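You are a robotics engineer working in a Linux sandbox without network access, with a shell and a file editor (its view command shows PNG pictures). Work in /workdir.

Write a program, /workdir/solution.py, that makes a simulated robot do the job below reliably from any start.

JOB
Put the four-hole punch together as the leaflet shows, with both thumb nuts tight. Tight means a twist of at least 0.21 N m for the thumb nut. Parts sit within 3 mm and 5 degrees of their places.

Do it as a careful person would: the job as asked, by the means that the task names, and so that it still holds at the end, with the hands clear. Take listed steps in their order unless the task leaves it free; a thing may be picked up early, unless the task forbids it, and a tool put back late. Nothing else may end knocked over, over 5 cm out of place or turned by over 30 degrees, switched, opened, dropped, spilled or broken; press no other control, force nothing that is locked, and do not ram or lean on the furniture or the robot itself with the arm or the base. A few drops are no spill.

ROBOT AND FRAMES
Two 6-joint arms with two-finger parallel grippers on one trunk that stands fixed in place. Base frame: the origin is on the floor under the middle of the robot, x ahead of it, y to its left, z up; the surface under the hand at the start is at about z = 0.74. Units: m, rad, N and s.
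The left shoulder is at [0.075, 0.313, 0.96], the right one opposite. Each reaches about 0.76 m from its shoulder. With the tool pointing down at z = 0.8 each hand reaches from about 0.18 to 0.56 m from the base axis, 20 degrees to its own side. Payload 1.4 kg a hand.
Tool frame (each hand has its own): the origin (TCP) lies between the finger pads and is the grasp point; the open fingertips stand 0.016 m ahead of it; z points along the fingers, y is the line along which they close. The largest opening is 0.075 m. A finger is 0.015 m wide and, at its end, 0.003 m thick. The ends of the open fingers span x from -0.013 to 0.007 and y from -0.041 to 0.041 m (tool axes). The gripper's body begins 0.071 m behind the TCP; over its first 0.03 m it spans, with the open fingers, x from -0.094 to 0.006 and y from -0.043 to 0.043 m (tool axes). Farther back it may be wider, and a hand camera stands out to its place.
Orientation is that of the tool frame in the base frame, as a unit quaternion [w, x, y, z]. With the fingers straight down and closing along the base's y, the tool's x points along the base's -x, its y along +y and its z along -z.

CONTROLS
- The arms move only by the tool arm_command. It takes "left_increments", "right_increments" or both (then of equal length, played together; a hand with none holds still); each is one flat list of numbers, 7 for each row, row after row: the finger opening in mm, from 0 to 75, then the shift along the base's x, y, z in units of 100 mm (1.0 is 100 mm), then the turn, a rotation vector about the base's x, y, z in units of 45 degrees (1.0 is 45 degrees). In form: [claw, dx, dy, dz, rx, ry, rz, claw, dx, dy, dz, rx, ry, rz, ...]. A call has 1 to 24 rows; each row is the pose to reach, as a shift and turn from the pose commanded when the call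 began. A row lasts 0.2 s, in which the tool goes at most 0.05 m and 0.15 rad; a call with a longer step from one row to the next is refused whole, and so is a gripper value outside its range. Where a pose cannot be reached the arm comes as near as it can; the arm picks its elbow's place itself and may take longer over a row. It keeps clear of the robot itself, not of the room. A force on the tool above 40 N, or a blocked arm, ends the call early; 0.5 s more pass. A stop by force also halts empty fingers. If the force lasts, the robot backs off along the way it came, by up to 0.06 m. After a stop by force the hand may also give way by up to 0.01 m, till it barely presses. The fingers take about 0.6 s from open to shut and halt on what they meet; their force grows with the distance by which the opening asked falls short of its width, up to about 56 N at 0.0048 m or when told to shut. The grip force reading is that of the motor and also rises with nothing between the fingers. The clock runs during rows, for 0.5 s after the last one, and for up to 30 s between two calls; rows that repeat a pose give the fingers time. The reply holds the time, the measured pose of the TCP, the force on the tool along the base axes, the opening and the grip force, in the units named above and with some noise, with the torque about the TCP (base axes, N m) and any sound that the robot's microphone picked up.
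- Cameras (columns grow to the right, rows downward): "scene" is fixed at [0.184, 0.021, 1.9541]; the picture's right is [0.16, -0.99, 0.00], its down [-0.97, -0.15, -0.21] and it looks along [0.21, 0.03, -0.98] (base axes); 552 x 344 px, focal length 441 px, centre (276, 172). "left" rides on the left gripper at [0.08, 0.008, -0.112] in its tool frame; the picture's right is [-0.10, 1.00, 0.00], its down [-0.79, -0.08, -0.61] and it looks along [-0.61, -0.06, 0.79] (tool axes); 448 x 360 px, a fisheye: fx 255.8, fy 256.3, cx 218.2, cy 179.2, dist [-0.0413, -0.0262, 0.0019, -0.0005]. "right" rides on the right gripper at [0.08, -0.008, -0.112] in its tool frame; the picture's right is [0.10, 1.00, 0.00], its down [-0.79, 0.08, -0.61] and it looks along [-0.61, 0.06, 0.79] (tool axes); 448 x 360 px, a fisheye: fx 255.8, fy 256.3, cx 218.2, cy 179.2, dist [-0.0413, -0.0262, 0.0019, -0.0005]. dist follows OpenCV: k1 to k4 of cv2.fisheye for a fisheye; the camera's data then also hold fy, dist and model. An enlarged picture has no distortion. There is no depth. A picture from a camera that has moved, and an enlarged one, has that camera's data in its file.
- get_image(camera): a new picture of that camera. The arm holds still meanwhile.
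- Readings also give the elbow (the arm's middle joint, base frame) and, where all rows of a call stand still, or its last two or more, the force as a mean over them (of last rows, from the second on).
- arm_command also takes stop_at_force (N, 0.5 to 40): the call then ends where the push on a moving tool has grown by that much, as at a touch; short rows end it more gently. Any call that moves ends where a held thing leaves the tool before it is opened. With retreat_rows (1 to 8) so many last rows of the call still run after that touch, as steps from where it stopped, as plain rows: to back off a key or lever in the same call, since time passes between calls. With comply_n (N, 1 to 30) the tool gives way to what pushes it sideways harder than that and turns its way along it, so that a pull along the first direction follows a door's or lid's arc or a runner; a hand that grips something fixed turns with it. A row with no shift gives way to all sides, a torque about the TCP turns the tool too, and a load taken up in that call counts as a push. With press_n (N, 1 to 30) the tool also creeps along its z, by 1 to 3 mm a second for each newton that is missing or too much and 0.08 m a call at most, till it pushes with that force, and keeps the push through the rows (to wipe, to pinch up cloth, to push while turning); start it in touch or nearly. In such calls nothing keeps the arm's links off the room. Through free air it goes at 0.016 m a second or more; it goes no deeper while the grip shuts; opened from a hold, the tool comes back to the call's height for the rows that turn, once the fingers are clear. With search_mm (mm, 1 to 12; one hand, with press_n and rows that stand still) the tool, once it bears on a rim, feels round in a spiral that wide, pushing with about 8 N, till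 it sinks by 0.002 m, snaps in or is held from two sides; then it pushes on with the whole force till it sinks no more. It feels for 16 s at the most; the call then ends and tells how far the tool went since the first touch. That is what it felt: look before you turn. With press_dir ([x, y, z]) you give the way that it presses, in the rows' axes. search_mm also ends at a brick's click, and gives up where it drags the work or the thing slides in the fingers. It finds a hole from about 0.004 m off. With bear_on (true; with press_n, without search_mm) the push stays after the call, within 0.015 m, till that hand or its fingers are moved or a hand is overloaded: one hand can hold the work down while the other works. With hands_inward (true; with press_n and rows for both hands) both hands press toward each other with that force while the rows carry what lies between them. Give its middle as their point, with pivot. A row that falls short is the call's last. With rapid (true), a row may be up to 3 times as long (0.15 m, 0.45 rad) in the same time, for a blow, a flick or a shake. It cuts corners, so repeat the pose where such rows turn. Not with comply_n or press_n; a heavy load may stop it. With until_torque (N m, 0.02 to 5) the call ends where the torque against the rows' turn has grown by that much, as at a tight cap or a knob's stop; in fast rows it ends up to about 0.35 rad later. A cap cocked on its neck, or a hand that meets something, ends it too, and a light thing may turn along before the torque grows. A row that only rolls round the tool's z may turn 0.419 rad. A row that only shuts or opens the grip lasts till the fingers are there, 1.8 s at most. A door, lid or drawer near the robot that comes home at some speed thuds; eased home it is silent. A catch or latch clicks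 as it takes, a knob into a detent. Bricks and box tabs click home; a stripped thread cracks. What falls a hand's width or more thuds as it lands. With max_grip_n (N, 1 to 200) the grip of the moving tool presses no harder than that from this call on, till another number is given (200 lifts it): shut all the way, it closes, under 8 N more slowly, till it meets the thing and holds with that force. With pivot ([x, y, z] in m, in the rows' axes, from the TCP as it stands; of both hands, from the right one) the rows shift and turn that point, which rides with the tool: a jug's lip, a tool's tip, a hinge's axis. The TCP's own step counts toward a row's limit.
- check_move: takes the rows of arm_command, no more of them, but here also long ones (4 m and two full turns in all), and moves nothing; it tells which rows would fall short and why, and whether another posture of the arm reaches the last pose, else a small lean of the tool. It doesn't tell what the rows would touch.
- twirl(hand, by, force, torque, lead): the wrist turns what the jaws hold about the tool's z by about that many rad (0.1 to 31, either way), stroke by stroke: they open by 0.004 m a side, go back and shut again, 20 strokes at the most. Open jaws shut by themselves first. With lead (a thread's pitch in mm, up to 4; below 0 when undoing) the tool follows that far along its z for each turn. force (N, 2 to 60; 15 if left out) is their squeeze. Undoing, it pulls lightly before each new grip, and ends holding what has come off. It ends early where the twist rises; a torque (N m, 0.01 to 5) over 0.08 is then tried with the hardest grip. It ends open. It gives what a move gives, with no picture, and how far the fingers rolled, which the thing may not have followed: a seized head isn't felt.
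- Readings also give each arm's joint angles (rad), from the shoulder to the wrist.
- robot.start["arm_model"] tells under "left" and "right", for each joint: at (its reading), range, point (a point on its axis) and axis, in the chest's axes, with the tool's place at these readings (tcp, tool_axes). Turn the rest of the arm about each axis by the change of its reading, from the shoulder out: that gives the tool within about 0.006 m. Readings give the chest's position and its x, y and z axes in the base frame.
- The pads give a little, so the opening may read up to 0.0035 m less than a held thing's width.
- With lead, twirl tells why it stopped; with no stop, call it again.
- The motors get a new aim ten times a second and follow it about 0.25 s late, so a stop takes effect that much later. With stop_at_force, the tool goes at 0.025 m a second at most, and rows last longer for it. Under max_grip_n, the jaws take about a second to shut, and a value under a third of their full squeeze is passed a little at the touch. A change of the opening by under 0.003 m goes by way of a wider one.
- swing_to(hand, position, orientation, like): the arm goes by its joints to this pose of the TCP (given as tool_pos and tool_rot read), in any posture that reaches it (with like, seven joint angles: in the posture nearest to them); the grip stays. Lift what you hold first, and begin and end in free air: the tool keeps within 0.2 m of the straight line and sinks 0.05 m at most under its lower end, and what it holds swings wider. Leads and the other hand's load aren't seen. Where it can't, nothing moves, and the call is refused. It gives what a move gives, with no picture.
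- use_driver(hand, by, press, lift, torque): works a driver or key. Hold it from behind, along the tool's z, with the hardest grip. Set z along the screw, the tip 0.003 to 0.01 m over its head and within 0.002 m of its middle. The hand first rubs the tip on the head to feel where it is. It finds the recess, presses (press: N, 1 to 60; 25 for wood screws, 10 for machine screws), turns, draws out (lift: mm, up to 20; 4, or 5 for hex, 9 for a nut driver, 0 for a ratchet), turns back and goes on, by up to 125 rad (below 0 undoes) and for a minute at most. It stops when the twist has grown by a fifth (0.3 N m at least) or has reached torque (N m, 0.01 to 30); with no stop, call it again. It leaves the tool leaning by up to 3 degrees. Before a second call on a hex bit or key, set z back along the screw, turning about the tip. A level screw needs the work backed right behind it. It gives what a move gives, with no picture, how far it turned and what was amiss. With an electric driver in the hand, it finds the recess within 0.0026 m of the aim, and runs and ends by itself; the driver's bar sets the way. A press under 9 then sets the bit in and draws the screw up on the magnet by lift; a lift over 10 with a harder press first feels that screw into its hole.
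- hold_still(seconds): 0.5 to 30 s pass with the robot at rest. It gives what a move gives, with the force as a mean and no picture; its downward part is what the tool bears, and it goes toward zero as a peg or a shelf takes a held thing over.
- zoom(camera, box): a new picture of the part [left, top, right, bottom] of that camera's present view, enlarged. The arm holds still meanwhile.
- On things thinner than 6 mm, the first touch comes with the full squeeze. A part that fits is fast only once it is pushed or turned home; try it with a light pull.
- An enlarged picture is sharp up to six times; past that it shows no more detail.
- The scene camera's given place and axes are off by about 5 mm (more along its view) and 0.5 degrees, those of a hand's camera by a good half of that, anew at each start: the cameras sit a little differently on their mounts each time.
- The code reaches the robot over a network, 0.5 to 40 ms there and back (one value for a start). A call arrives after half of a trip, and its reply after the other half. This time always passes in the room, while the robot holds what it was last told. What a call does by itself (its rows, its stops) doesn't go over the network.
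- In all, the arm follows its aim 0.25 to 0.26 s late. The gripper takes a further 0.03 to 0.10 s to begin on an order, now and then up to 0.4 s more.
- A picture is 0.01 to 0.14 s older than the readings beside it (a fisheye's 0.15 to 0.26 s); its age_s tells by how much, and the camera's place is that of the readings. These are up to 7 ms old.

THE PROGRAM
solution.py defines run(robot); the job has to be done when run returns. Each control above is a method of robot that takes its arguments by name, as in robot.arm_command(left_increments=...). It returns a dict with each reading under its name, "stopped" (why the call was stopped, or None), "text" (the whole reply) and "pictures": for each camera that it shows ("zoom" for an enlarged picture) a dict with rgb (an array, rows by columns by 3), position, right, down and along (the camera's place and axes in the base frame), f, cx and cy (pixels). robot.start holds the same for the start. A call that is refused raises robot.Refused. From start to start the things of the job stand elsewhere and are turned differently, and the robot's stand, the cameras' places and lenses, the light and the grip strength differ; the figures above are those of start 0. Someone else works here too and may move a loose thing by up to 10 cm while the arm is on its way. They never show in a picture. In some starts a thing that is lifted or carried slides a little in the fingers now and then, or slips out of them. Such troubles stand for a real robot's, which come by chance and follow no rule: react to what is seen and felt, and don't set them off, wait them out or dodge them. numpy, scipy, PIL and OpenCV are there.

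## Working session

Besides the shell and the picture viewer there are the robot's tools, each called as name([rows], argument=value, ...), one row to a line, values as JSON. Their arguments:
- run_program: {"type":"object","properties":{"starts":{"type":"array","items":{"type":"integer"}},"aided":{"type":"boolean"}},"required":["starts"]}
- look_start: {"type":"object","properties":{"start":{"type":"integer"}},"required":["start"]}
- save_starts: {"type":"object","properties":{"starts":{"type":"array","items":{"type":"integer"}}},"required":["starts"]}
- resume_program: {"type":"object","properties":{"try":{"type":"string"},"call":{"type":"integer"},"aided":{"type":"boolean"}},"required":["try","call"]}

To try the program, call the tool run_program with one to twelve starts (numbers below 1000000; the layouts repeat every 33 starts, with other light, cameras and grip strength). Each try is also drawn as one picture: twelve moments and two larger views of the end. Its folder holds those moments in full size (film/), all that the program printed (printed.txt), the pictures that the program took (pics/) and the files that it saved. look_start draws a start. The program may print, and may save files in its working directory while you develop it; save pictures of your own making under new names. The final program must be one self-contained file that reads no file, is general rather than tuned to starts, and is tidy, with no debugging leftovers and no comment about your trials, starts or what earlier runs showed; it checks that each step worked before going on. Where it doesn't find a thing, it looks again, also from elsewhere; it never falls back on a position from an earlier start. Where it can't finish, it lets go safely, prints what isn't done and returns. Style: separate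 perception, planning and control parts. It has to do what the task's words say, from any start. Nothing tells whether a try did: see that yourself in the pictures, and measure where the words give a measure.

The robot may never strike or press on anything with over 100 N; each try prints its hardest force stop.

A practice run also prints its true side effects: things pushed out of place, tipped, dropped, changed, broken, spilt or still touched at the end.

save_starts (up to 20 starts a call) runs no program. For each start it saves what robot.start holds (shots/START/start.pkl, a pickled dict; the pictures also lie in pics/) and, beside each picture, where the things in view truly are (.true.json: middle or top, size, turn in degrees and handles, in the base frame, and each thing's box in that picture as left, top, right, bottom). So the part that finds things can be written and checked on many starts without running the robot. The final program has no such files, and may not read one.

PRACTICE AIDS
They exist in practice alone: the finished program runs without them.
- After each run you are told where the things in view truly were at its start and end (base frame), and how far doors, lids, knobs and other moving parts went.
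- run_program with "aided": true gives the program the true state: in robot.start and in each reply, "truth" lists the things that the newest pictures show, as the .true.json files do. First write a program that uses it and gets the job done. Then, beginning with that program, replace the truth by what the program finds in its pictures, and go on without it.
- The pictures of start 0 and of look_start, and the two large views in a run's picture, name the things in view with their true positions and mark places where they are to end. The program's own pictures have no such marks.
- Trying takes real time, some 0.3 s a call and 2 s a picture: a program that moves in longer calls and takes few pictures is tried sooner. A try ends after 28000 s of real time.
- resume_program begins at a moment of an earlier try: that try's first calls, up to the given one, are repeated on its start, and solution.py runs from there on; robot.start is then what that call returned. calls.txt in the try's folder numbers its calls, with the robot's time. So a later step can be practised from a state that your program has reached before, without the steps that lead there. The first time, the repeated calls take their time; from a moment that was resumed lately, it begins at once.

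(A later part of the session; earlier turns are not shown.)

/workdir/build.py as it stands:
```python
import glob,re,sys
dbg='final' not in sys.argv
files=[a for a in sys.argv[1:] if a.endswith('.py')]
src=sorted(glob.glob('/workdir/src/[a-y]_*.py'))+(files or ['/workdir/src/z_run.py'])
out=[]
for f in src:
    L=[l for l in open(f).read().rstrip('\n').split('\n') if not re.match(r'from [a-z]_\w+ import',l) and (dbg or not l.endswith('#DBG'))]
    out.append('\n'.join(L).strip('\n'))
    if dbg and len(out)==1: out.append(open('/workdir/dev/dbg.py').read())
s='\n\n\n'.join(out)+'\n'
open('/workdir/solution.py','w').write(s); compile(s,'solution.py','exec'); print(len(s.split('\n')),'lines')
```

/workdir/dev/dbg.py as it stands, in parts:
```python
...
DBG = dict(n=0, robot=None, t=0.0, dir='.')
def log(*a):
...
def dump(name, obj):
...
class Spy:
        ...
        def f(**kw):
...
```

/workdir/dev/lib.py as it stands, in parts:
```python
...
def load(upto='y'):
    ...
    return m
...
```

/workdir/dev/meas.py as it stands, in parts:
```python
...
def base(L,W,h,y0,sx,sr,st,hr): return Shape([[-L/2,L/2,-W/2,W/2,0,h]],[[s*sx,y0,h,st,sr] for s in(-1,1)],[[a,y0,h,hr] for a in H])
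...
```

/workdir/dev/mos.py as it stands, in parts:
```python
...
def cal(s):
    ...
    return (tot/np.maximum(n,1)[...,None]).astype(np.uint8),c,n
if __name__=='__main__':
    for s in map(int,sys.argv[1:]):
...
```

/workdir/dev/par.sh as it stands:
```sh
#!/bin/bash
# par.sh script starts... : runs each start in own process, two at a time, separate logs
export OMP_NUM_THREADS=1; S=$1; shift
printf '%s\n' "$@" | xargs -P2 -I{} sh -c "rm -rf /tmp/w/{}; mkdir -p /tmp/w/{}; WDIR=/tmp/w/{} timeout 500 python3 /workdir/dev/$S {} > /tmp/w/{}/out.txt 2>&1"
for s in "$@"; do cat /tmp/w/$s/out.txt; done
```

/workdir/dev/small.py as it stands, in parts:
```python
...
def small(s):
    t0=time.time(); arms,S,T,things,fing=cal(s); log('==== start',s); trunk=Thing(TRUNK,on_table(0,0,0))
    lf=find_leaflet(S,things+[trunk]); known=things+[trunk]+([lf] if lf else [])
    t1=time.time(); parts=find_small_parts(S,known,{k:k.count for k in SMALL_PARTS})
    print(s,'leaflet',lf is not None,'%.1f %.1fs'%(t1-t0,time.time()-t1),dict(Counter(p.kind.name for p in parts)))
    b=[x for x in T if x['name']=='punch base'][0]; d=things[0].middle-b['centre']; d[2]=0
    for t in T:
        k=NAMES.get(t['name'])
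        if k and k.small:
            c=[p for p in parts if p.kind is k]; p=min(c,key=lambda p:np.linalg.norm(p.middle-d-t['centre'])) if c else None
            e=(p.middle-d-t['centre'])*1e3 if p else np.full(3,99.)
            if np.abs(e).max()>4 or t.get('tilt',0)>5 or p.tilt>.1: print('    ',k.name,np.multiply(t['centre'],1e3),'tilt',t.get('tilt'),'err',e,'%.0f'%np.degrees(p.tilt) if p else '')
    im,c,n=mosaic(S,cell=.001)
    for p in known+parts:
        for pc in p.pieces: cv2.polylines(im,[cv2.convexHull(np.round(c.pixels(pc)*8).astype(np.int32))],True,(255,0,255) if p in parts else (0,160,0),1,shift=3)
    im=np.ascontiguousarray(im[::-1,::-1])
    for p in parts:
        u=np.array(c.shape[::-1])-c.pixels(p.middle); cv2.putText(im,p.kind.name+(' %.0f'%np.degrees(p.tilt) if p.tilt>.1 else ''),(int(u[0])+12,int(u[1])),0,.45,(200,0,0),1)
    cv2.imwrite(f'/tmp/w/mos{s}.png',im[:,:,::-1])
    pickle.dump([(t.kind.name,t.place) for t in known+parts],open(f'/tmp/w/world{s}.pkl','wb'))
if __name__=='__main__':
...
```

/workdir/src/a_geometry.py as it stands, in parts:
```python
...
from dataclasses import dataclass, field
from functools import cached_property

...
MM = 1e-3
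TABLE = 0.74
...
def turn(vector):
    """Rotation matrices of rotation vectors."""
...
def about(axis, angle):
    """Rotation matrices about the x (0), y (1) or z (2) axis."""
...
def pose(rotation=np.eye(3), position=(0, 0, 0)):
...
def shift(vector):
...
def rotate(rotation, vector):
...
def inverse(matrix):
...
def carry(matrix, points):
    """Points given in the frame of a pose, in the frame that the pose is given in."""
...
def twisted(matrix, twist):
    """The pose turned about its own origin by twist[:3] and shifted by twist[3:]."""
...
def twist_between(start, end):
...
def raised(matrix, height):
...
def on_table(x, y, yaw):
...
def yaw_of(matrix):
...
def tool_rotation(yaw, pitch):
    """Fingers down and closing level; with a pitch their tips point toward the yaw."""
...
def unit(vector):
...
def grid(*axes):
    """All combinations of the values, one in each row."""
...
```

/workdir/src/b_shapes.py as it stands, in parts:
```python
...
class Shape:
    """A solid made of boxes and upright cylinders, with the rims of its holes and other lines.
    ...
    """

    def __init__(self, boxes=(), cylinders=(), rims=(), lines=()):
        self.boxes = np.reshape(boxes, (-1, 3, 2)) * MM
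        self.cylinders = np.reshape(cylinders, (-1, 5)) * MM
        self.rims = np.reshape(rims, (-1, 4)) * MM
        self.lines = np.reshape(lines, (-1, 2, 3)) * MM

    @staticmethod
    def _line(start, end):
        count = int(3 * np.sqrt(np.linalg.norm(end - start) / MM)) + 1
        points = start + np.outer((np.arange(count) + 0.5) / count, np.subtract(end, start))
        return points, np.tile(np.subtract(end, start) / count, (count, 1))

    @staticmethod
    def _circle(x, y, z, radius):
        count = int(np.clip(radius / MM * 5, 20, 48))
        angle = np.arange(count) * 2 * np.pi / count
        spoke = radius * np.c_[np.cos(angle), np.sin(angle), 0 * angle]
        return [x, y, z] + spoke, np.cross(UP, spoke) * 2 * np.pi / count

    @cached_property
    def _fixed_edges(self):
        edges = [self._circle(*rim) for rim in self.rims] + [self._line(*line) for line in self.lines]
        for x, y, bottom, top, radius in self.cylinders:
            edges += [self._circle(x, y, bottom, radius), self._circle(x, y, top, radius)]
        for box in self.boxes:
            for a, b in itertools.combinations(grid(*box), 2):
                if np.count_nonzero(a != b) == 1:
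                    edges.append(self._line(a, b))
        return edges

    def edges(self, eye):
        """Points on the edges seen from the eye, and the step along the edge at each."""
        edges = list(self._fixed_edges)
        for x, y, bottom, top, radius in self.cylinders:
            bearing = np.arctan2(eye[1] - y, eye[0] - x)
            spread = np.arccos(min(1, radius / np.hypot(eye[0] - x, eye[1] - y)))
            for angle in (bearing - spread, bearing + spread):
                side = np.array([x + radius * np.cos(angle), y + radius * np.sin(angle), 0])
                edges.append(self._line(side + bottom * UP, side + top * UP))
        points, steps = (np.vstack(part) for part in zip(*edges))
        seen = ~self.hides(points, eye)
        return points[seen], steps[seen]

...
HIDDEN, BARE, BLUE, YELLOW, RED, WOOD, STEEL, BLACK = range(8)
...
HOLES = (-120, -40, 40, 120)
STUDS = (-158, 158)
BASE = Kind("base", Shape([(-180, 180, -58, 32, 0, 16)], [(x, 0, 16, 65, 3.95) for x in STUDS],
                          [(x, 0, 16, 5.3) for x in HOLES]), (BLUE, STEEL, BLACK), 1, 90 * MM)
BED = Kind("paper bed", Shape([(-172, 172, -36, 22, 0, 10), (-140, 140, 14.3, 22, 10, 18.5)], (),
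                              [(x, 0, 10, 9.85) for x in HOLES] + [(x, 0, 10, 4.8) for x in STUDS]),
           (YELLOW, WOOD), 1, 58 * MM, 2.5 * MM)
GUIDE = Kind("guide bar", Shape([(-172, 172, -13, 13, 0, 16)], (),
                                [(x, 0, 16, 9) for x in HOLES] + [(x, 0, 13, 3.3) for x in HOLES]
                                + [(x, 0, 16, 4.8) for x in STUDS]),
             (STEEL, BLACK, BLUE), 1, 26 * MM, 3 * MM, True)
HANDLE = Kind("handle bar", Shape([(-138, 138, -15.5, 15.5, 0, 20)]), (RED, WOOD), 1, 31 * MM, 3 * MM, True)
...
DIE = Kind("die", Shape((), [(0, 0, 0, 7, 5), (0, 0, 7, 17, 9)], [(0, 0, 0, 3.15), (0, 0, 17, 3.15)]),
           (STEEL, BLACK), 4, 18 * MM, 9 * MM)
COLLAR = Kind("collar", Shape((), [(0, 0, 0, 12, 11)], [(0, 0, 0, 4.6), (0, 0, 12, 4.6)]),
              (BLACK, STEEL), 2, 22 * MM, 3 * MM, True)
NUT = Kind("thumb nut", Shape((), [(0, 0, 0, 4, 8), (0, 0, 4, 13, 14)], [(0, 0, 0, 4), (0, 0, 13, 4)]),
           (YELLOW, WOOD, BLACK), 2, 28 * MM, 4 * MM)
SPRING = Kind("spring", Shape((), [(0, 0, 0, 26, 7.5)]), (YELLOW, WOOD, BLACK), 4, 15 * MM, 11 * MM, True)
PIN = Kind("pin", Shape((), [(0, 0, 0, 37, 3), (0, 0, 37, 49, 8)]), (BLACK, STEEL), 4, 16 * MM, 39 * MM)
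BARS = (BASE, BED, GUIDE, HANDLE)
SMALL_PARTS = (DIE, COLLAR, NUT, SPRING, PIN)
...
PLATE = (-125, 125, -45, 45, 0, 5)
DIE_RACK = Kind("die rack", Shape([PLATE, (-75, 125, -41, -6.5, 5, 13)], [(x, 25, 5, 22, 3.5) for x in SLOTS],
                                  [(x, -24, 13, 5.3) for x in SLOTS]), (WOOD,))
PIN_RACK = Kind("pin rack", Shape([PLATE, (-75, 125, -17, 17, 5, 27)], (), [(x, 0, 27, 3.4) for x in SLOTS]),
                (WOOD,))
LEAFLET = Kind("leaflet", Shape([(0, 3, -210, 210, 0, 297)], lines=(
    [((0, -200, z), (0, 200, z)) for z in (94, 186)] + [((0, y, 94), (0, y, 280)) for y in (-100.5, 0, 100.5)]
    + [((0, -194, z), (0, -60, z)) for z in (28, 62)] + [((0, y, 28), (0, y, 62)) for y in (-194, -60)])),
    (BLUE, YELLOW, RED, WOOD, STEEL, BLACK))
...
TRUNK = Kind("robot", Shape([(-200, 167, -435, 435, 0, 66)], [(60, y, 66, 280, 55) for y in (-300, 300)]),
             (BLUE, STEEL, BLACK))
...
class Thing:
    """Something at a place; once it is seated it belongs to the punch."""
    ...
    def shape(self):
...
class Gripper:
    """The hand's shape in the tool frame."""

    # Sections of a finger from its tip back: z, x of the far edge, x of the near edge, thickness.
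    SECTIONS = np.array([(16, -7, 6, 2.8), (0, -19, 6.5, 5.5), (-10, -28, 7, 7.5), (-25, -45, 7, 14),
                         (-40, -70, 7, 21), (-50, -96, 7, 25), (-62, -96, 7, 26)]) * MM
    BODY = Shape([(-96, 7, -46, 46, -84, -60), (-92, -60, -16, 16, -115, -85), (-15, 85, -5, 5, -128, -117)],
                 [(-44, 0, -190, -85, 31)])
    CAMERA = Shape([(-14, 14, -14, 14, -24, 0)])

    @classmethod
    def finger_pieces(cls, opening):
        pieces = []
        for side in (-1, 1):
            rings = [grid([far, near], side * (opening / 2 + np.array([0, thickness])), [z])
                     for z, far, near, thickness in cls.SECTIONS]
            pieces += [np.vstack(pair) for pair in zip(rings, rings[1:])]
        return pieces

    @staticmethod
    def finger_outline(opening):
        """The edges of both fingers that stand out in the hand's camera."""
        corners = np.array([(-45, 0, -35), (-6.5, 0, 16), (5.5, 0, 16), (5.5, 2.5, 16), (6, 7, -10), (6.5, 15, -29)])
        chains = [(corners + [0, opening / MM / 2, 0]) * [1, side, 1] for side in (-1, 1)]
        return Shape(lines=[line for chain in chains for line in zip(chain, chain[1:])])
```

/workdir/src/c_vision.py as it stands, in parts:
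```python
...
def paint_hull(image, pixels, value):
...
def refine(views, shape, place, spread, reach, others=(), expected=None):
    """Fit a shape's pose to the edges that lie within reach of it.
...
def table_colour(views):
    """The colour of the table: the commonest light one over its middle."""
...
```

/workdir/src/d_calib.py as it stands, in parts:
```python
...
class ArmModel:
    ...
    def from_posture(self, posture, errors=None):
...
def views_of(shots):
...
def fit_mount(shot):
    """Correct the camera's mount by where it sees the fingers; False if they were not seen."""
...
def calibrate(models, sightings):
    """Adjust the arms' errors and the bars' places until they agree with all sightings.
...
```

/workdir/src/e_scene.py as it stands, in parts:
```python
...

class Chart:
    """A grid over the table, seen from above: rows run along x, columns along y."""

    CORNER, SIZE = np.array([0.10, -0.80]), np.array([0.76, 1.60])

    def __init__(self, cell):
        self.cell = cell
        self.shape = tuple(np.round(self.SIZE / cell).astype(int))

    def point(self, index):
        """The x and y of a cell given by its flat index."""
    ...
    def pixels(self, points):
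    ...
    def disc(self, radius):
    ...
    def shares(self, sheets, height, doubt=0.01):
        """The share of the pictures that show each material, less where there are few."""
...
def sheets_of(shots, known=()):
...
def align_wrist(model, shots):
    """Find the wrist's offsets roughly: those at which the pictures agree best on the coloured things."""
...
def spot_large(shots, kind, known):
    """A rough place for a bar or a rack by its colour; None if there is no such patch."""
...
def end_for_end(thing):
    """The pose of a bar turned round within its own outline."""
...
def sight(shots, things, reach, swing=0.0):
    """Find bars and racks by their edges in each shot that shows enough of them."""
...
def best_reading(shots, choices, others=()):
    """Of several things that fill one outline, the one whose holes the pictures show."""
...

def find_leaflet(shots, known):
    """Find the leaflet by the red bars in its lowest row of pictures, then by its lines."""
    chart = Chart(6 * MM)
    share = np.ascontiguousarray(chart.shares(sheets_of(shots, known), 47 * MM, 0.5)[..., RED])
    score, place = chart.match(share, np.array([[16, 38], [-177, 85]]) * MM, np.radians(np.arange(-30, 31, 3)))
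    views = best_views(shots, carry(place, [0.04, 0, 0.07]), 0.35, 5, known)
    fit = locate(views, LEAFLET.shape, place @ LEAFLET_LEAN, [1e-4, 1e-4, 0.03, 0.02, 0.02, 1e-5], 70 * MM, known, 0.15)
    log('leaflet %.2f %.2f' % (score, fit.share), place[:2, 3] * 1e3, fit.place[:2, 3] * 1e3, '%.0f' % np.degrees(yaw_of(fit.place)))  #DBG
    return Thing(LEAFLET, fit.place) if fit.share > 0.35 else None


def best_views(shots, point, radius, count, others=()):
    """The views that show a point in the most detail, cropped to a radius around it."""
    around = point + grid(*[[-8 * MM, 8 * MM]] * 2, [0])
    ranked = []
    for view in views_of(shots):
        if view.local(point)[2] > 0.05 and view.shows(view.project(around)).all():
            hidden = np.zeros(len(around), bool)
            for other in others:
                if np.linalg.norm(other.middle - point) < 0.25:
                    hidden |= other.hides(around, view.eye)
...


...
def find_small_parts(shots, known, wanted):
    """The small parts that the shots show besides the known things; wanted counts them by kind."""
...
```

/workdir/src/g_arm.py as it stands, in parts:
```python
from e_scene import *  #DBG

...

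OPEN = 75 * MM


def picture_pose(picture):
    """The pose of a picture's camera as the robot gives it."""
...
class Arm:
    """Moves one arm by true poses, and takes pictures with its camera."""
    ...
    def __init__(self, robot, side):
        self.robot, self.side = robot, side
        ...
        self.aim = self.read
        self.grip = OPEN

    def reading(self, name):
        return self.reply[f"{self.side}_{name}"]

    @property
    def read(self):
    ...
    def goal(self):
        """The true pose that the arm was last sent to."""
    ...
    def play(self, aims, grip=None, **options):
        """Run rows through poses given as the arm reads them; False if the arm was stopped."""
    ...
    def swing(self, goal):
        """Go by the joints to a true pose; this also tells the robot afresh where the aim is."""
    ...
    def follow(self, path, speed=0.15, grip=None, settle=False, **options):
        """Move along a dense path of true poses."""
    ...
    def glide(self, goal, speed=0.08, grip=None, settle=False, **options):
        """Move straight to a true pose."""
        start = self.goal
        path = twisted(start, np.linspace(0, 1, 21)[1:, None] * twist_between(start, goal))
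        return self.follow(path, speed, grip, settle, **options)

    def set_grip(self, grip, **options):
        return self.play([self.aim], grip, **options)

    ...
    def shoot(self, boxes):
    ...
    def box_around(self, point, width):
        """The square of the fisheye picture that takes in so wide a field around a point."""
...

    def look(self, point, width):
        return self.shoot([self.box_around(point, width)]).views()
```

```bash
cd /workdir && python3 - <<'EOF'
p='src/b_shapes.py'; s=open(p).read()
s=s.replace('''    @cached_property
    def corners(self):
        return np.vstack(self.pieces)
''','''    @cached_property
    def corners(self):
        return np.vstack(self.pieces)

    @cached_property
    def skin(self):
        """Points all over the surface, a good centimetre apart."""
        points = []
        for box in self.boxes:
            block = grid(*[np.linspace(low, high, 2 + int((high - low) / (13 * MM))) for low, high in box])
            points.append(block[np.isclose(block[..., None], box).any((1, 2))])
        for x, y, bottom, top, radius in self.cylinders:
            points += [self._circle(x, y, z, radius)[0][::3]
                       for z in np.linspace(bottom, top, 2 + int((top - bottom) / (13 * MM)))]
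        return np.vstack(points)
''')
s=s.replace('''    @staticmethod
    def finger_outline''','''    @classmethod
    def finger_skin(cls, opening):
        points = []
        for z in np.array([16, 13, 10, 6, 2, -3, -9, -16, -24, -32, -41, -50]) * MM:
            far, near, thickness = (np.interp(-z, -cls.SECTIONS[:, 0], cls.SECTIONS[:, i]) for i in (1, 2, 3))
            across = np.linspace(far, near, 4 + int((near - far) / (16 * MM)))
            points.append(grid(across, np.outer([-1, 1], [opening / 2, opening / 2 + thickness]).ravel(), [z]))
        return np.vstack(points)

    @classmethod
    def body_skin(cls, mount):
        return np.vstack([cls.BODY.skin, carry(mount, cls.CAMERA.skin)])

    @staticmethod
    def finger_outline''')
open(p,'w').write(s)
EOF
cat > src/f_plan.py <<'EOF'
from e_scene import *  #DBG


# =============================================================================
# Planning: room for the hand, grasps, moves and routes
# =============================================================================

OPEN = 75 * MM
HOVER = 45 * MM


class Relief:
    """The height of all things over the table, widened by each of a few clearances."""

    CLEARANCES = np.array([0, 2, 4, 6, 10, 14, 20]) * MM

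    def __init__(self, things):
        self.chart = Chart(2 * MM)
        heights = np.full(self.chart.shape, TABLE, np.float32)
        pieces = [(piece[:, 2].max() + (3 * MM if thing.kind.small and not thing.seated else 0), piece)
                  for thing in things for piece in thing.pieces]
        for top, piece in sorted(pieces, key=lambda pair: pair[0]):
            paint_hull(heights, self.chart.pixels(piece), float(top))
        self.layers = np.array([cv2.dilate(heights, self.chart.disc(c + 1e-6)).ravel() for c in self.CLEARANCES])

    def depths(self, poses, points):
        """For each layer and pose, how far the deepest of the points lies under the relief."""
        x, y, z = np.moveaxis(np.float32(poses[:, :3, :3]) @ np.float32(points.T) + np.float32(poses[:, :3, 3:]), 1, 0)
        rows, columns = (np.clip((values - low) / self.chart.cell + 0.5, 0, size - 1).astype(np.int32)
                         for values, low, size in zip((x, y), self.chart.CORNER, self.chart.shape))
        cells = rows * self.chart.shape[1] + columns
        return np.array([(layer[cells] - z).max(1) for layer in self.layers])

    def room(self, model, tools, opening):
        """The clearance around the hand at each tool pose; below zero where it would touch."""
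        fingers = self.depths(tools, Gripper.finger_skin(opening)) < -1.2 * MM
        body = self.depths(tools, Gripper.body_skin(model.mount)) < -4 * MM
        return np.r_[-MM, self.CLEARANCES][(fingers[:-2] & body[2:]).sum(0)]


def strain(model, tools):
    """A cost for how near each tool pose takes the arm to its limits."""
    posture = model.posture(tools)
    spare = np.minimum(posture - model.kinematics.low, model.kinematics.high - posture) - 0.03
    spare[..., 2] = np.minimum(spare[..., 2], (posture[..., 2] - 0.1) / 4)
    return np.where((spare > 0).all(-1), (0.1 / np.maximum(spare, 0.004)).sum(-1) ** 1.5 / 3, np.inf)


def rate(model, relief, tools, kind):
    """The cost of gripping or letting go of a part at each tool pose; infinite where that can't be done."""
    flat = tools.reshape(-1, 4, 4)
    costs = np.full(len(flat), np.inf)
    some = np.flatnonzero(flat[:, 2, 2] < -0.15)
    if len(some):
        costs[some] = strain(model, flat[some]) + 0.3 * strain(model, raised(flat[some], HOVER))
    some = np.flatnonzero(np.isfinite(costs))
    for first in range(0, len(some), 300):
        batch = some[first:first + 300]
        room = relief.room(model, flat[batch], kind.width + 4 * MM)
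        costs[batch] += np.interp(room / MM, [0, 2, 4, 6, 10], [12, 4, 1.5, 0.6, 0], left=np.inf)
    return costs.reshape(tools.shape[:-2])


def opening_for(model, relief, tool, kind):
    """An opening that shares the room at a tool pose between the fingers' insides and outsides."""
    return min(OPEN, kind.width + 5 * MM + max(0, relief.room(model, tool[None], kind.width + 4 * MM)[0]))


@cache
def symmetries(kind):
    """The motions that leave a part looking the same."""
    middle = shift(kind.shape.middle)
    if not kind.small:
        return middle @ pose(about(2, np.pi * np.arange(1 + kind.reversible))) @ inverse(middle)
    spins = pose(about(2, np.radians(np.arange(0, 360, 12))))
    flip = middle @ pose(about(0, np.pi)) @ inverse(middle)
    return np.concatenate([spins, flip @ spins]) if kind.reversible else spins


SLANT_STEP = np.radians(7.5)


@cache
def grasps(kind):
    """Tool poses in a part's frame, in the order of their slant about the closing line, and a cost for each."""
    count = 7 if not kind.small else 12 if kind.reversible else 24
    poses, costs = [], []
    offsets = [0] if kind.small else np.array([0, -15, 15, -30, 30]) * MM
    for yaw, offset in itertools.product([0] if kind.small else [0, np.pi], offsets):
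        for slant in np.arange(-count, count + 1) * SLANT_STEP:
            rotation = tool_rotation(yaw, slant)
            sine, cosine = abs(np.sin(slant)), abs(np.cos(slant))
            pad = 16 * MM - (5.5 - 6.5 * cosine) / sine * MM if kind.small and sine > 0.75 else 9 * MM
            corners = (np.array([(-7 * MM, 0, 16 * MM - pad), (6 * MM, 0, 16 * MM - pad)]) @ rotation.T)[:, 2]
            upright = abs(slant) < np.pi / 2 + 0.01
            height = kind.grip - corners.min() if upright else kind.shape.height - 2.5 * MM - corners.max()
            poses.append(pose(rotation, [offset, kind.shape.middle[1], height]) @ shift([0, 0, -pad]))
            costs.append(min(slant ** 2, 1.5) + (offset / (12 * MM)) ** 2)
    return np.array(poses), np.array(costs)


@dataclass
class Station:
    """A pose at which a part is taken up or put down, and by how much it may lean when let go."""

    place: np.ndarray
    slack: float = 0.0
    final: bool = False


@dataclass
class Move:
    """One arm takes a part up at a tool pose and brings it to a station."""

    model: ArmModel
    tool: np.ndarray
    station: Station
    cost: float


class Planner:
    """Finds the cheapest way to bring a part to one of its places, by way of the table if need be."""

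    RELAY_COST = 5.0

    def __init__(self, models, thing, others, bare):
        self.models, self.thing, self.kind = models, thing, thing.kind
        self.relief = Relief(others)
        self.bare = bare
        self.grasps, self.grasp_costs = grasps(self.kind)
        self._ratings = {}

    def tools(self, station):
        return station.place @ symmetries(self.kind)[:, None] @ self.grasps

    def ratings(self, station):
        """The cost for each arm, symmetry and grasp at a station."""
        key = station.place.tobytes()
        if key not in self._ratings:
            self._ratings[key] = np.array([rate(model, self.relief, self.tools(station), self.kind)
                                           for model in self.models])
        return self._ratings[key]

    def taking(self, station):
        return self.ratings(station).min(1) + self.grasp_costs

    def leaving(self, station):
        costs = self.ratings(station).min(1) * (2 if station.final else 1)
        steps = np.arange(-int(station.slack / SLANT_STEP), int(station.slack / SLANT_STEP) + 1)
        return ndimage.grey_erosion(costs, structure=-2.0 * steps[None] ** 2, mode="nearest")

    def free_spots(self, radius, most):
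        """Well spread points on the bare table, around the middle, with that much free room."""
        chart = self.relief.chart
        taken = (self.relief.layers[0].reshape(chart.shape) > TABLE + MM) | ~self.bare
        room = cv2.distanceTransform(np.uint8(~taken), cv2.DIST_L2, 3).ravel() * chart.cell
        cells = np.flatnonzero(room > radius)
        points = chart.point(cells)
        merit = np.minimum(room[cells], radius + 30 * MM) - 0.12 * np.linalg.norm(points - [0.35, 0], axis=1)
        spots = []
        while len(spots) < most and np.isfinite(merit).any():
            spots.append(points[merit.argmax()])
            merit[np.linalg.norm(points - spots[-1], axis=1) < 70 * MM] = -np.inf
        return spots

    def standing_relays(self):
        slack = {PIN: 0, SPRING: SLANT_STEP}.get(self.kind, 2 * SLANT_STEP)
        return [Station(on_table(*spot, 0), slack + 1e-6) for spot in self.free_spots(35 * MM, 24)]

    def lying_relays(self):
        lean = pose(about(1, np.radians(82 if self.kind is PIN else 90))) @ shift(-self.kind.shape.middle)
        lean = raised(lean, -carry(lean, self.kind.shape.corners)[:, 2].min())
        return [Station(on_table(*spot, yaw) @ lean, 3 * SLANT_STEP + 1e-6)
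                for spot in self.free_spots(55 * MM, 6) for yaw in np.arange(6) * np.pi / 3]

    def bar_relays(self):
        places = on_table(*grid(np.arange(0.24, 0.6, 0.015), np.arange(-0.3, 0.31, 0.03),
                                np.radians(np.arange(0, 180 if self.kind.reversible else 360, 15))).T)
        middle = self.kind.shape.middle
        skin = self.kind.shape.skin[self.kind.shape.skin[:, 2] == 0]
        places = places[self.relief.depths(places, skin)[4] < MM]
        ends = self.relief.chart.pixels(rotate(places[:, None], self.kind.shape.bounds) + places[:, None, :3, 3])
        ends = np.clip(ends.round().astype(int), 0, np.array(self.bare.shape[::-1]) - 1)
        places = places[self.bare[ends[..., 1], ends[..., 0]].all(1)]
        return [Station(place) for place in places[::1 + len(places) // 120]]

    def cheapest(self, goals, relays):
        start = Station(self.thing.place)
        stations = relays + goals
        taking = np.array([self.taking(station) for station in [start] + relays])
        leaving = np.array([self.leaving(station) for station in stations])
        moves = (taking[:, None] + leaving[None]).min((2, 3))
        to_go = np.r_[np.full(len(relays), np.inf), np.zeros(len(goals))]
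        for _ in range(3):
            to_go[:len(relays)] = (moves[1:] + to_go).min(1) + self.RELAY_COST * (3 if self.kind is PIN else 1)
        best = (moves[0] + to_go).argmin()
        arm, grasp = np.unravel_index((taking[0] + leaving[best]).argmin(), leaving[best].shape)
        tool = self.tools(start)[self.ratings(start)[arm, :, grasp].argmin(), grasp]
        return Move(self.models[arm], tool, stations[best], moves[0, best] + to_go[best])

    def first_move(self, goals):
        """The first move on the cheapest way to a goal; None if there is no way."""
        relays = []
        move = self.cheapest(goals, relays)
        for more, tolerable in ((self.standing_relays, 12), (self.lying_relays, 40)) if self.kind.small else (
                (self.bar_relays, 20),):
            if move.cost > tolerable and np.isfinite(self.taking(Station(self.thing.place))).any():
                relays += more()
                move = self.cheapest(goals, relays)
        return move if np.isfinite(move.cost) else None


def setting_down(model, relief, held, station):
    """The best tool pose for putting a part, held at a pose in the tool frame, down at a station."""
    steps = np.arange(-int(station.slack / 0.04), int(station.slack / 0.04) + 1) * 0.04
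    hinge = unit(held.place[1, :3])
    leans = pose(turn(np.outer(steps, hinge)))
    places = station.place @ symmetries(held.kind)[:, None] @ leans
    lowest = (places[..., 2, :3] @ held.shape.corners.T).min(-1) + places[..., 2, 3]
    places = raised(places, carry(station.place, held.shape.corners)[:, 2].min() - lowest)
    tools = places @ inverse(held.place)
    costs = rate(model, relief, tools, held.kind) + 2 * (steps / SLANT_STEP) ** 2
    return tools.reshape(-1, 4, 4)[costs.argmin()] if np.isfinite(costs.min()) else None


def route(model, relief, start, end, points):
    """A dense path that takes the points, given in the tool frame, up over everything and down again."""
    first, last = model.posture(start), model.posture(end)
    first[2], last[2] = max(first[2], 0.1), max(last[2], 0.1)
    parts = np.linspace(0, 1, 50)[:, None]
    middle = (first + last) / 2
    tucked = np.r_[middle[0], 0.55, 1.25, 0.9, 0, middle[5]]
    options = []
    for pull in (0, 0.5, 1):
        path = model.from_posture(first + parts * (last - first) + pull * np.sin(np.pi * parts) * (tucked - middle))
        lowest = (path[:, 2, :3] @ points.T).min(1) + path[:, 2, 3]
        need = np.maximum(relief.depths(path, points)[-1] + 22 * MM, TABLE + 70 * MM - lowest).clip(0)
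        lift = ndimage.uniform_filter1d(ndimage.maximum_filter1d(need, 15), 9)
        path = raised(path, lift)
        options.append((lift.max() + 0.04 * pull + 0.02 * np.isinf(strain(model, path)).sum(), len(options), path))
    path = min(options)[2]
    return np.concatenate([line(start, path[0]), path, line(path[-1], end)])


def line(start, end):
    return twisted(start, np.linspace(0, 1, 11)[1:, None] * twist_between(start, end))
EOF
sed -i 's/from functools import cached_property/from functools import cache, cached_property/' src/a_geometry.py
python3 - <<'EOF'
p='/workdir/src/g_arm.py'; s=open(p).read()
s=s.replace("from e_scene import","from f_plan import").replace("OPEN = 75 * MM\n\n\n","")
open(p,'w').write(s)
p='/workdir/src/e_scene.py'; s=open(p).read()
s=s.replace('''def best_views(''','''def bare_table(shots):
    """A mask, on the finest chart, of where the table top is."""
    chart = Chart(8 * MM)
    bare = np.uint8(chart.shares(sheets_of(shots), 0, 0.5)[..., BARE] > 0.6)
    _, labels, sizes, _ = cv2.connectedComponentsWithStats(cv2.morphologyEx(bare, cv2.MORPH_OPEN, chart.disc(16 * MM)))
    top = np.zeros(Chart(2 * MM).shape, np.uint8)
    paint_hull(top, 4 * np.argwhere(labels == 1 + sizes[1:, cv2.CC_STAT_AREA].argmax())[:, ::-1], 1)
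    return top > 0


def best_views(''')
open(p,'w').write(s)
EOF
cat > dev/plan.py <<'EOF'
from mos import *
KN={k.name:k for k in BARS+SMALL_PARTS+(DIE_RACK,PIN_RACK,LEAFLET,TRUNK)}
def world(s): return [Thing(KN[n],p) for n,p in pickle.load(open(f'/tmp/w/world{s}.pkl','rb'))]
STEPS=[(DIE,HOLES,9),(BED,[0],16),(COLLAR,STUDS,26),(GUIDE,[0],38),(NUT,STUDS,54),(SPRING,HOLES,51),(PIN,HOLES,40),(HANDLE,[0],82)]
def desc(m,models,tool):
    q=m.posture(tool); return '%s pitch %3.0f elbow %.2f'%('LR'[models.index(m)],np.degrees(np.arccos(-tool[2,2])),q[2])
if __name__=='__main__':
  for s in map(int,sys.argv[1:]):
    arms,S,T,things,fing=cal(s); W=world(s); models=[a.model for a in arms.values()]; bare=bare_table(S); base=W[0]
    print('== start',s,'base',base.place[:2,3]*1e3,'%.0f'%np.degrees(yaw_of(base.place)),'bare',np.ptp(np.argwhere(bare),axis=0)*2)
    for kind,xs,z in STEPS:
        goals=[Station(base.place@shift([x*MM,0,z*MM]),0,True) for x in xs]
        for t in [w for w in W if w.kind is kind]:
            for hop in range(4):
                t0=time.time(); others=[w for w in W if w is not t]; P=Planner(models,t,others,bare); m=P.first_move(goals)
                if not m: print('  FAIL',kind.name,t.middle*1e3,'tilt %.0f'%np.degrees(t.tilt),'take',P.taking(Station(t.place)).min(1),'leave',[P.leaving(g).min(1) for g in goals]); goals.pop(); W.remove(t); break
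                held=Thing(kind,inverse(m.tool)@t.place); tool=setting_down(m.model,P.relief,held,m.station)
                if m.cost>10 or not m.station.final or tool is None: print('  %-10s'%kind.name,(t.middle[:2]*1e3).round(),'t%.0f'%np.degrees(t.tilt),'cost %.1f'%m.cost,desc(m.model,models,m.tool),'room %.0f'%(P.relief.room(m.model,m.tool[None],kind.width+.004)[0]*1e3),'->',(m.station.place[:2,3]*1e3).round(),desc(m.model,models,tool) if tool is not None else None,'%.1fs'%(time.time()-t0))
                t.place=m.station.place
                if m.station.final: t.seated=True; goals=[g for g in goals if g is not m.station]; break
EOF
dev/par.sh plan.py 0 2 7 10 11 16 17 18
```

```text
== start 0 base [478.6  47.3] -90 bare [ 600 1408]
  pin        [ 663. -401.] t180 cost 26.7 R pitch  52 elbow 0.77 room 10 -> [324. -49.] R pitch  36 elbow 1.28 1.6s
  FAIL pin [ 560.6 -399.8  748.4] tilt 76 take [inf inf] leave [array([0.3, 0.5])]
== start 2 base [461.2 -29.8] -89 bare [ 656 1408]
  die        [399. 346.] t86 cost 13.6 L pitch  34 elbow 1.43 room 0 -> [462. -70.] L pitch  52 elbow 1.68 0.9s
== start 7 base [499.1  41.7] -83 bare [ 600 1432]
== start 10 base [378.8  53.1] -90 bare [ 704 1408]
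  pin        [ 275. -401.] t180 cost 27.6 R pitch  37 elbow 1.67 room 10 -> [488.  43.] R pitch  40 elbow 1.17 2.1s
== start 11 base [ 481.9 -155.4] -88 bare [ 600 1352]
  FAIL thumb nut [ 724.1 -525.7  746.4] tilt 180 take [inf inf] leave [array([0.4, 0.4])]
== start 16 base [ 375.6 -224.5] 170 bare [ 696 1256]
  die        [337. 170.] t109 cost 14.5 L pitch  14 elbow 1.93 room 6 -> [272. 247.] L pitch   7 elbow 2.27 1.7s
  die        [276. 254.] t90 cost 7.0 L pitch  38 elbow 1.78 room 10 -> [218.  64.] L pitch  52 elbow 2.34 0.8s
  paper bed  [348.  -7.] t0 cost 10.7 R pitch  23 elbow 1.94 room 4 -> [ 376. -225.] R pitch  23 elbow 1.14 0.0s
== start 17 base [357.5  52.4] -98 bare [ 600 1408]
  FAIL collar [783.8 345.9 745.6] tilt 0 take [inf inf] leave [array([1.5, 1.7]), array([1.6, 1.5])]
== start 18 base [477.7 -79.4] -90 bare [ 600 1408]
```

```bash
cd /workdir && sed -i 's/if m.cost>10 or/if m.cost>float(os.environ.get("C",10)) or/' dev/plan.py && C=0 dev/par.sh plan.py 11 7 | cut -c1-120; grep nut /tmp/w/11/log.txt; cd dev; OMP_NUM_THREADS=1 python3 - <<'EOF'
from plan import *
arms,S,T,things,fing=cal(11); m=arms['right'].model; print(m.kinematics.low,m.kinematics.high, m.errors*1e3)
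R=Relief([])
for k in SMALL_PARTS:
    out=[]
    for r in np.arange(.66,.76,.01):
        P=on_table(.06+r,-.3,0); c=rate(m,R,P@symmetries(k)[:,None]@grasps(k)[0],k); i=np.unravel_index(c.argmin(),c.shape)
        out.append('%.2f:%.0f(%.0f)'%(r,c.min(),(i[1]-len(grasps(k)[0])//2)*7.5))
    print(k.name,*out)
EOF
```

```text
== start 11 base [ 481.9 -155.4] -88 bare [ 600 1352]
  die        [314.  20.] t0 cost 0.7 R pitch  15 elbow 1.56 room 10 -> [ 483. -195.] R pitch  15 elbow 1.42 0.2s
  die        [373. -92.] t0 cost 0.7 R pitch  23 elbow 1.91 room 10 -> [ 485. -275.] R pitch  23 elbow 1.64 0.2s
  die        [291. -50.] t0 cost 0.7 R pitch  23 elbow 2.07 room 10 -> [ 481. -115.] R pitch  23 elbow 1.47 0.1s
  die        [674. 256.] t0 cost 1.4 L pitch  38 elbow 0.85 room 10 -> [479. -35.] L pitch  38 elbow 1.15 0.1s
  paper bed  [480.  87.] t0 cost 9.4 L pitch  30 elbow 1.69 room 10 -> [ 482. -155.] L pitch  30 elbow 0.40 0.1s
  collar     [582. 326.] t0 cost 2.1 L pitch  30 elbow 1.31 room 10 -> [478.   3.] L pitch  30 elbow 1.35 0.1s
  collar     [324. 151.] t0 cost 2.0 R pitch  23 elbow 1.05 room 10 -> [ 486. -313.] R pitch  23 elbow 1.64 0.1s
  guide bar  [ 439. -392.] t0 cost 0.9 R pitch  15 elbow 1.67 room 10 -> [ 482. -155.] R pitch  15 elbow 1.26 0.1s
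  thumb nut  [ 638. -329.] t0 cost 1.0 R pitch  30 elbow 0.86 room 10 -> [ 486. -313.] R pitch  30 elbow 1.77 0.1s
  FAIL thumb nut [ 724.1 -525.7  746.4] tilt 180 take [inf inf] leave [array([0.4, 0.4])]
  spring     [406. 145.] t0 cost 0.9 R pitch  30 elbow 0.99 room 10 -> [ 485. -275.] R pitch  30 elbow 1.77 0.2s
  spring     [324. 288.] t0 cost 1.0 L pitch  30 elbow 2.34 room 10 -> [479. -35.] L pitch  30 elbow 1.16 0.1s
  spring     [742. 131.] t0 cost 6.2 L pitch  52 elbow 0.42 room 2 -> [ 481. -115.] L pitch  52 elbow 1.41 0.1s
  spring     [703. 153.] t0 cost 1.8 L pitch  52 elbow 0.82 room 10 -> [ 483. -195.] L pitch  53 elbow 1.00 0.1s
  pin        [ 482. -614.] t0 cost 0.9 R pitch  30 elbow 1.24 room 10 -> [ 485. -275.] R pitch  30 elbow 1.75 0.2s
  pin        [ 669. -393.] t0 cost 1.1 R pitch  38 elbow 0.80 room 10 -> [ 483. -195.] R pitch  38 elbow 1.86 0.1s
  pin        [ 742. -445.] t0 cost 1.8 R pitch  53 elbow 0.55 room 10 -> [ 481. -115.] R pitch  53 elbow 2.06 0.1s
  pin        [ 355. -187.] t0 cost 0.8 R pitch  22 elbow 2.14 room 10 -> [479. -35.] R pitch  23 elbow 1.17 0.1s
  handle bar [ 502. -459.] t0 cost 1.0 R pitch  15 elbow 1.20 room 10 -> [ 482. -155.] R pitch  15 elbow 1.18 0.0s
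== start 7 base [499.1  41.7] -83 bare [ 600 1432]
  die        [595. 218.] t0 cost 0.9 L pitch  22 elbow 1.06 room 10 -> [494.  81.] L pitch  23 elbow 1.41 0.2s
  die        [401. 548.] t0 cost 0.7 L pitch  15 elbow 1.56 room 10 -> [485. 161.] L pitch  15 elbow 1.44 0.1s
  die        [616.  44.] t0 cost 1.1 L pitch  38 elbow 1.00 room 10 -> [504.   2.] L pitch  38 elbow 1.49 0.1s
  die        [652. 461.] t0 cost 1.3 L pitch  38 elbow 0.97 room 10 -> [514. -77.] L pitch  37 elbow 1.13 0.1s
  paper bed  [485. 282.] t0 cost 0.9 L pitch  23 elbow 1.76 room 10 -> [499.  42.] L pitch  23 elbow 1.16 0.0s
  collar     [304. 111.] t0 cost 1.8 L pitch  15 elbow 2.13 room 10 -> [480. 199.] L pitch  15 elbow 1.53 0.1s
  collar     [306. 374.] t0 cost 2.7 L pitch  45 elbow 2.40 room 10 -> [ 518. -115.] L pitch  45 elbow 1.09 0.1s
  guide bar  [ 489. -174.] t0 cost 2.3 R pitch  37 elbow 1.76 room 10 -> [499.  42.] R pitch  37 elbow 0.55 0.0s
  thumb nut  [ 423. -312.] t22 cost 0.9 R pitch  18 elbow 1.87 room 10 -> [ 518. -115.] R pitch  30 elbow 1.30 0.1s
  thumb nut  [ 439. -450.] t0 cost 1.8 R pitch  52 elbow 1.98 room 10 -> [480. 199.] R pitch  53 elbow 0.86 0.1s
  spring     [504. 343.] t0 cost 0.7 L pitch  23 elbow 1.64 room 10 -> [485. 161.] L pitch  23 elbow 1.57 0.1s
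  spring     [511. 537.] t0 cost 0.9 L pitch  22 elbow 1.25 room 10 -> [494.  81.] L pitch  22 elbow 1.35 0.1s
  spring     [388. 376.] t0 cost 0.9 L pitch  30 elbow 2.29 room 10 -> [504.   2.] L pitch  30 elbow 1.25 0.1s
  spring     [367. 145.] t0 cost 1.1 R pitch  30 elbow 1.05 room 10 -> [514. -77.] R pitch  30 elbow 1.22 0.1s
  pin        [ 659. -342.] t0 cost 1.3 R pitch  45 elbow 1.01 room 10 -> [514. -77.] R pitch  45 elbow 1.59 0.1s
  pin        [ 397. -403.] t0 cost 1.1 R pitch  38 elbow 2.19 room 10 -> [504.   2.] R pitch  37 elbow 1.22 0.1s
  pin        [ 715. -329.] t0 cost 1.7 R pitch  52 elbow 0.80 room 10 -> [494.  81.] R pitch  52 elbow 1.37 0.1s
  pin        [ 757. -249.] t0 cost 2.2 R pitch  60 elbow 0.55 room 10 -> [485. 161.] R pitch  60 elbow 1.23 0.0s
  handle bar [ 463. -248.] t0 cost 2.2 R pitch  45 elbow 2.11 room 10 -> [499.  42.] R pitch  45 elbow 0.63 0.0s
[-2.6 -1.5 -0.2 -1.5 -1.5 -2.1] [3.  2.1 2.8 1.5 1.5 2.1] [  3.4  -7.9   2.1  51.5 -12.8  42.6  25.4  14.   18.   11.1   2.8  -5.6  -4.5  -9.5  -0.6   1.2  -0.2  -1.6]
die 0.66:0(52) 0.67:0(52) 0.68:0(52) 0.69:0(52) 0.70:1(52) 0.71:1(52) 0.72:inf(-180) 0.73:inf(-180) 0.74:inf(-180) 0.75:inf(-180)
collar 0.66:0(52) 0.67:0(52) 0.68:0(52) 0.69:0(52) 0.70:1(52) 0.71:1(52) 0.72:inf(-90) 0.73:inf(-90) 0.74:inf(-90) 0.75:inf(-90)
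thumb nut 0.66:0(52) 0.67:0(52) 0.68:0(52) 0.69:0(52) 0.70:1(52) 0.71:1(52) 0.72:inf(-180) 0.73:inf(-180) 0.74:inf(-180) 0.75:inf(-180)
spring 0.66:0(52) 0.67:0(52) 0.68:0(52) 0.69:0(52) 0.70:1(52) 0.71:1(52) 0.72:inf(-90) 0.73:inf(-90) 0.74:inf(-90) 0.75:inf(-90)
pin 0.66:0(60) 0.67:0(60) 0.68:0(60) 0.69:0(60) 0.70:0(60) 0.71:0(60) 0.72:1(60) 0.73:1(60) 0.74:inf(-180) 0.75:inf(-180)grep: /tmp/w/11/log.txt: No such file or directory
```

```bash
cd /workdir && python3 - <<'EOF'
p='src/g_arm.py'; s=open(p).read()
s=s.replace('''        start = self.goal
        path = twisted(start, np.linspace(0, 1, 21)[1:, None] * twist_between(start, goal))
        return self.follow(path, speed, grip, settle, **options)
''','''        return self.follow(line(self.goal, goal), speed, grip, settle, **options)

    def land(self, goal, speed=0.06, **options):
        """Move straight to a true pose, then aim beyond it by what the joints' friction keeps back."""
        arrived = self.glide(goal, speed, **options)
        for _ in range(2):
            miss = twist_between(self.tool, goal)
            log('land miss', miss * 1e3)  #DBG
            if not arrived or np.linalg.norm(miss[3:]) < 1.2 * MM:
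                break
            arrived = self.play([self.model.read(twisted(self.goal, miss.clip(-0.005, 0.005)))] * 2, **options)
        return arrived

    def travel(self, goal, relief, load=None, grip=None, settle=False):
        """Go over everything on the table to a true pose; the load is a part at its pose in the tool frame."""
        points = [Gripper.finger_skin(OPEN), Gripper.body_skin(self.model.mount)]
        if load:
            points.append(carry(load.place, load.shape.skin))
        path = route(self.model, relief, self.goal, goal, np.vstack(points))
        return self.follow(path, 0.17 if load else 0.22, grip, settle)

    def park(self, relief):
        if np.linalg.norm(self.goal[:3, 3] - self.rest[:3, 3]) > 0.08:
            self.travel(self.rest, relief)
''')
s=s.replace('''        self.grip = OPEN

    def reading''','''        self.grip = OPEN
        self.outward = np.sign(self.kinematics.shoulder[1])
        self.rest = pose(tool_rotation(1.45 * self.outward, 0), [0.1, 0.6 * self.outward, 1.0])

    def reading''')
s=s.replace('''    def set_grip(self''','''    def pause(self, seconds=0.5):
        self.reply = self.robot.hold_still(seconds=seconds)

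    def set_grip(self''')
s=s.replace('''    def look(self, point, width):
        return self.shoot([self.box_around(point, width)]).views()''','''    def look(self, point, width):
        return self.shoot([self.box_around(point, width)])

    def pose_at(self, bearing, radius, height, yaw, pitch):
        """A tool pose given from the shoulder, with angles counted toward the arm's own side."""
        x, y, _ = self.kinematics.shoulder + radius * about(2, self.outward * bearing)[:, 0]
        return pose(tool_rotation(self.outward * (bearing + yaw), pitch), [x, y, height])''')
open(p,'w').write(s)
EOF
cat > src/h_scene.py <<'EOF'
from g_arm import *  #DBG


# =============================================================================
# The job: what lies where
# =============================================================================

class Unfinished(Exception):
    """The job can't be carried on."""


class Scene:
    """Keeps track of the things on the table by looking at them with the hands' cameras."""

    # Bearing, radius, height, yaw and pitch of the poses from which an arm surveys its half of the table.
    VIEWPOINTS = ((0.9, 0.24, 0.9, -1.2, 0.2), (0.7, 0.24, 0.94, -0.6, 0.1), (0.5, 0.4, 0.94, -1.2, -0.1),
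                  (0.5, 0.48, 0.9, -1.2, 0.3), (0.3, 0.52, 0.94, -0.6, 0.5), (0.3, 0.48, 0.94, 1.2, 0.5),
                  (0.3, 0.36, 0.94, 0.9, 0.1), (-0.2, 0.36, 0.9, 1.2, 0.2), (-0.2, 0.52, 0.94, 0.3, 0.5),
                  (-0.2, 0.44, 0.94, -1.2, 0.1), (-0.5, 0.48, 0.94, -0.9, 0.4), (-0.8, 0.32, 0.98, 0.9, -0.1))
    TILES = ((30, 30, 230, 230), (206, 30, 406, 230))

    def __init__(self, arms):
        self.arms = arms
        self.things = [Thing(TRUNK, on_table(0, 0, 0))]
        self.bare = None

    def all(self, *kinds):
        return [thing for thing in self.things if thing.kind in kinds]

    def besides(self, *things):
        return [thing for thing in self.things if thing not in things]

    @property
    def base(self):
        return self.all(BASE)[0]

    def first_shots(self, arm):
        """Survey an arm's half of the table, and find its camera's mount and its wrist's offsets."""
        shots, mounted = [], False
        for viewpoint in self.VIEWPOINTS:
            arm.swing(arm.pose_at(*viewpoint))
            if not mounted:
                arm.set_grip(55 * MM)
                arm.pause()
                mounted = fit_mount(arm.look(arm.tool[:3, 3], 90 * MM))
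                arm.set_grip(OPEN)
            arm.pause()
            shots.append(arm.shoot(self.TILES))
        arm.swing(arm.rest)
        arm.model.table = table_colour(views_of(shots))
        align_wrist(arm.model, shots)
        return shots

    def survey(self):
        """Find everything, and the arms' errors with it."""
        for arm in self.arms:
            arm.swing(arm.rest)
        shots = [shot for arm in self.arms for shot in self.first_shots(arm)]
        self.things += find_bars([arm.model for arm in self.arms], shots, self.things)
        self.things += find_racks(shots, self.things)
        self.things += filter(None, [find_leaflet(shots, self.things)])
        self.bare = bare_table(shots)
        self.things += find_small_parts(shots, self.things, {kind: kind.count for kind in SMALL_PARTS})
        for t in self.things: log('thing', t.kind.name, t.middle * 1e3, 'yaw %.0f tilt %.0f' % (np.degrees(yaw_of(t.place)), np.degrees(t.tilt)))  #DBG
        for a in self.arms: log('errors', a.model.errors * 1e3)  #DBG
EOF
python3 - <<'EOF'
p='/workdir/src/e_scene.py'; s=open(p).read()
s=s.replace('''def find_leaflet(''','''def right_way_round(shots, thing, kinds, others):
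    ways = [Thing(kind, place) for kind in kinds for place in (thing.place, end_for_end(thing))]
    return best_reading(shots, ways, others)


def find_bars(models, shots, known):
    """Find the four bars, and calibrate the arms by them."""
    bars = []
    for kind in (BASE, BED, HANDLE, GUIDE):
        bars += filter(None, [spot_large(shots, kind, known + bars)])
    calibrate(models, sight(shots, bars, 18 * MM, 0.04))
    for bar in bars:
        if not bar.kind.reversible:
            bar.place = right_way_round(shots, bar, [bar.kind], [other for other in bars if other is not bar]).place
    calibrate(models, sight(shots, bars, 5 * MM))
    return bars


def find_racks(shots, known):
    racks = []
    while len(racks) < 2 and (rack := spot_large(shots, DIE_RACK, known + racks)):
        views = best_views(shots, rack.middle, 0.15, 6)
        rack.place = refine(views, Shape([PLATE]), rack.place, LEVEL, 6 * MM, known).place
        racks.append(right_way_round(shots, rack, (DIE_RACK, PIN_RACK), known))
    return racks


def find_leaflet(''')
s=s.replace('''class Chart:''','''# The spread of a pose that is known to lie flat at its height.
LEVEL = np.array([1e-4, 1e-4, 0.05, 0.01, 0.01, 1e-5])


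class Chart:''',1)
s=s.replace("[1e-4, 1e-4, 0.03, 0.02, 0.02, 1e-5], 70 * MM","LEVEL, 70 * MM")
open(p,'w').write(s)
p='/workdir/dev/dbg.py'; s=open(p).read()
s+='''
def KINDS(): return {k.name: k for k in BARS + SMALL_PARTS + (DIE_RACK, PIN_RACK, LEAFLET, TRUNK)}
TRUE_NAMES = {'base': 'punch base', 'paper bed': 'paper bed', 'handle bar': 'press bar', 'guide bar': 'guide bar', 'die': 'punch die', 'spring': 'return spring', 'pin': 'punch pin', 'collar': 'spacer collar', 'thumb nut': 'thumb nut'}
def truth_near(thing):
    T = [t for t in (DBG['robot'].truth or []) if t['name'] == TRUE_NAMES.get(thing.kind.name)]
    if not T: return 'no truth'
    t = min(T, key=lambda t: np.linalg.norm(t['centre'] - thing.middle))
    return 'truth %s tilt %s yaw %s err %s' % (np.multiply(t['centre'], 1e3), t.get('tilt'), t.get('yaw'), (thing.middle - t['centre']) * 1e3)
def checkpoint(tag, scene):
    n = DBG['calls']; log('CHECKPOINT', tag, 'call', n)
    dump('ck_%s' % tag, dict(call=n, start=DBG['start'], bare=np.packbits(scene.bare), things=[(t.kind.name, t.place, t.seated) for t in scene.things],
         arms=[(a.model.errors, a.model.mount, a.model.table, a.aim, a.grip, {k: v for k, v in a.reply.items() if k != 'pictures'}) for a in scene.arms]))
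def begin(robot, resume=None):
    robot = DBG['robot'] = Spy(robot); DBG['start'] = robot.start
    if not resume: return robot, Scene([Arm(robot, s) for s in ('left', 'right')])
    D = pickle.load(open('/workdir/runs/%s/dbg/ck_%s.pkl' % resume, 'rb')); now = robot.start; DBG['start'] = robot.start = D['start']; DBG['calls'] = D['call']
    scene = Scene([Arm(robot, s) for s in ('left', 'right')])
    for a, d in zip(scene.arms, D['arms']): a.model.errors, a.model.mount, a.model.table, a.aim, a.grip, a.reply = d
    scene.things = [Thing(KINDS()[n], p, s) for n, p, s in D['things']]; scene.bare = np.unpackbits(D['bare']).reshape(Chart(.002).shape) > 0
    return robot, scene
'''
open(p,'w').write(s)
EOF
cat > exp/e1.py <<'EOF'
def run(robot):
    robot, scene = begin(robot)
    scene.survey(); checkpoint('survey', scene)
EOF
python3 build.py exp/e1.py
```

```text
1819 lines
```

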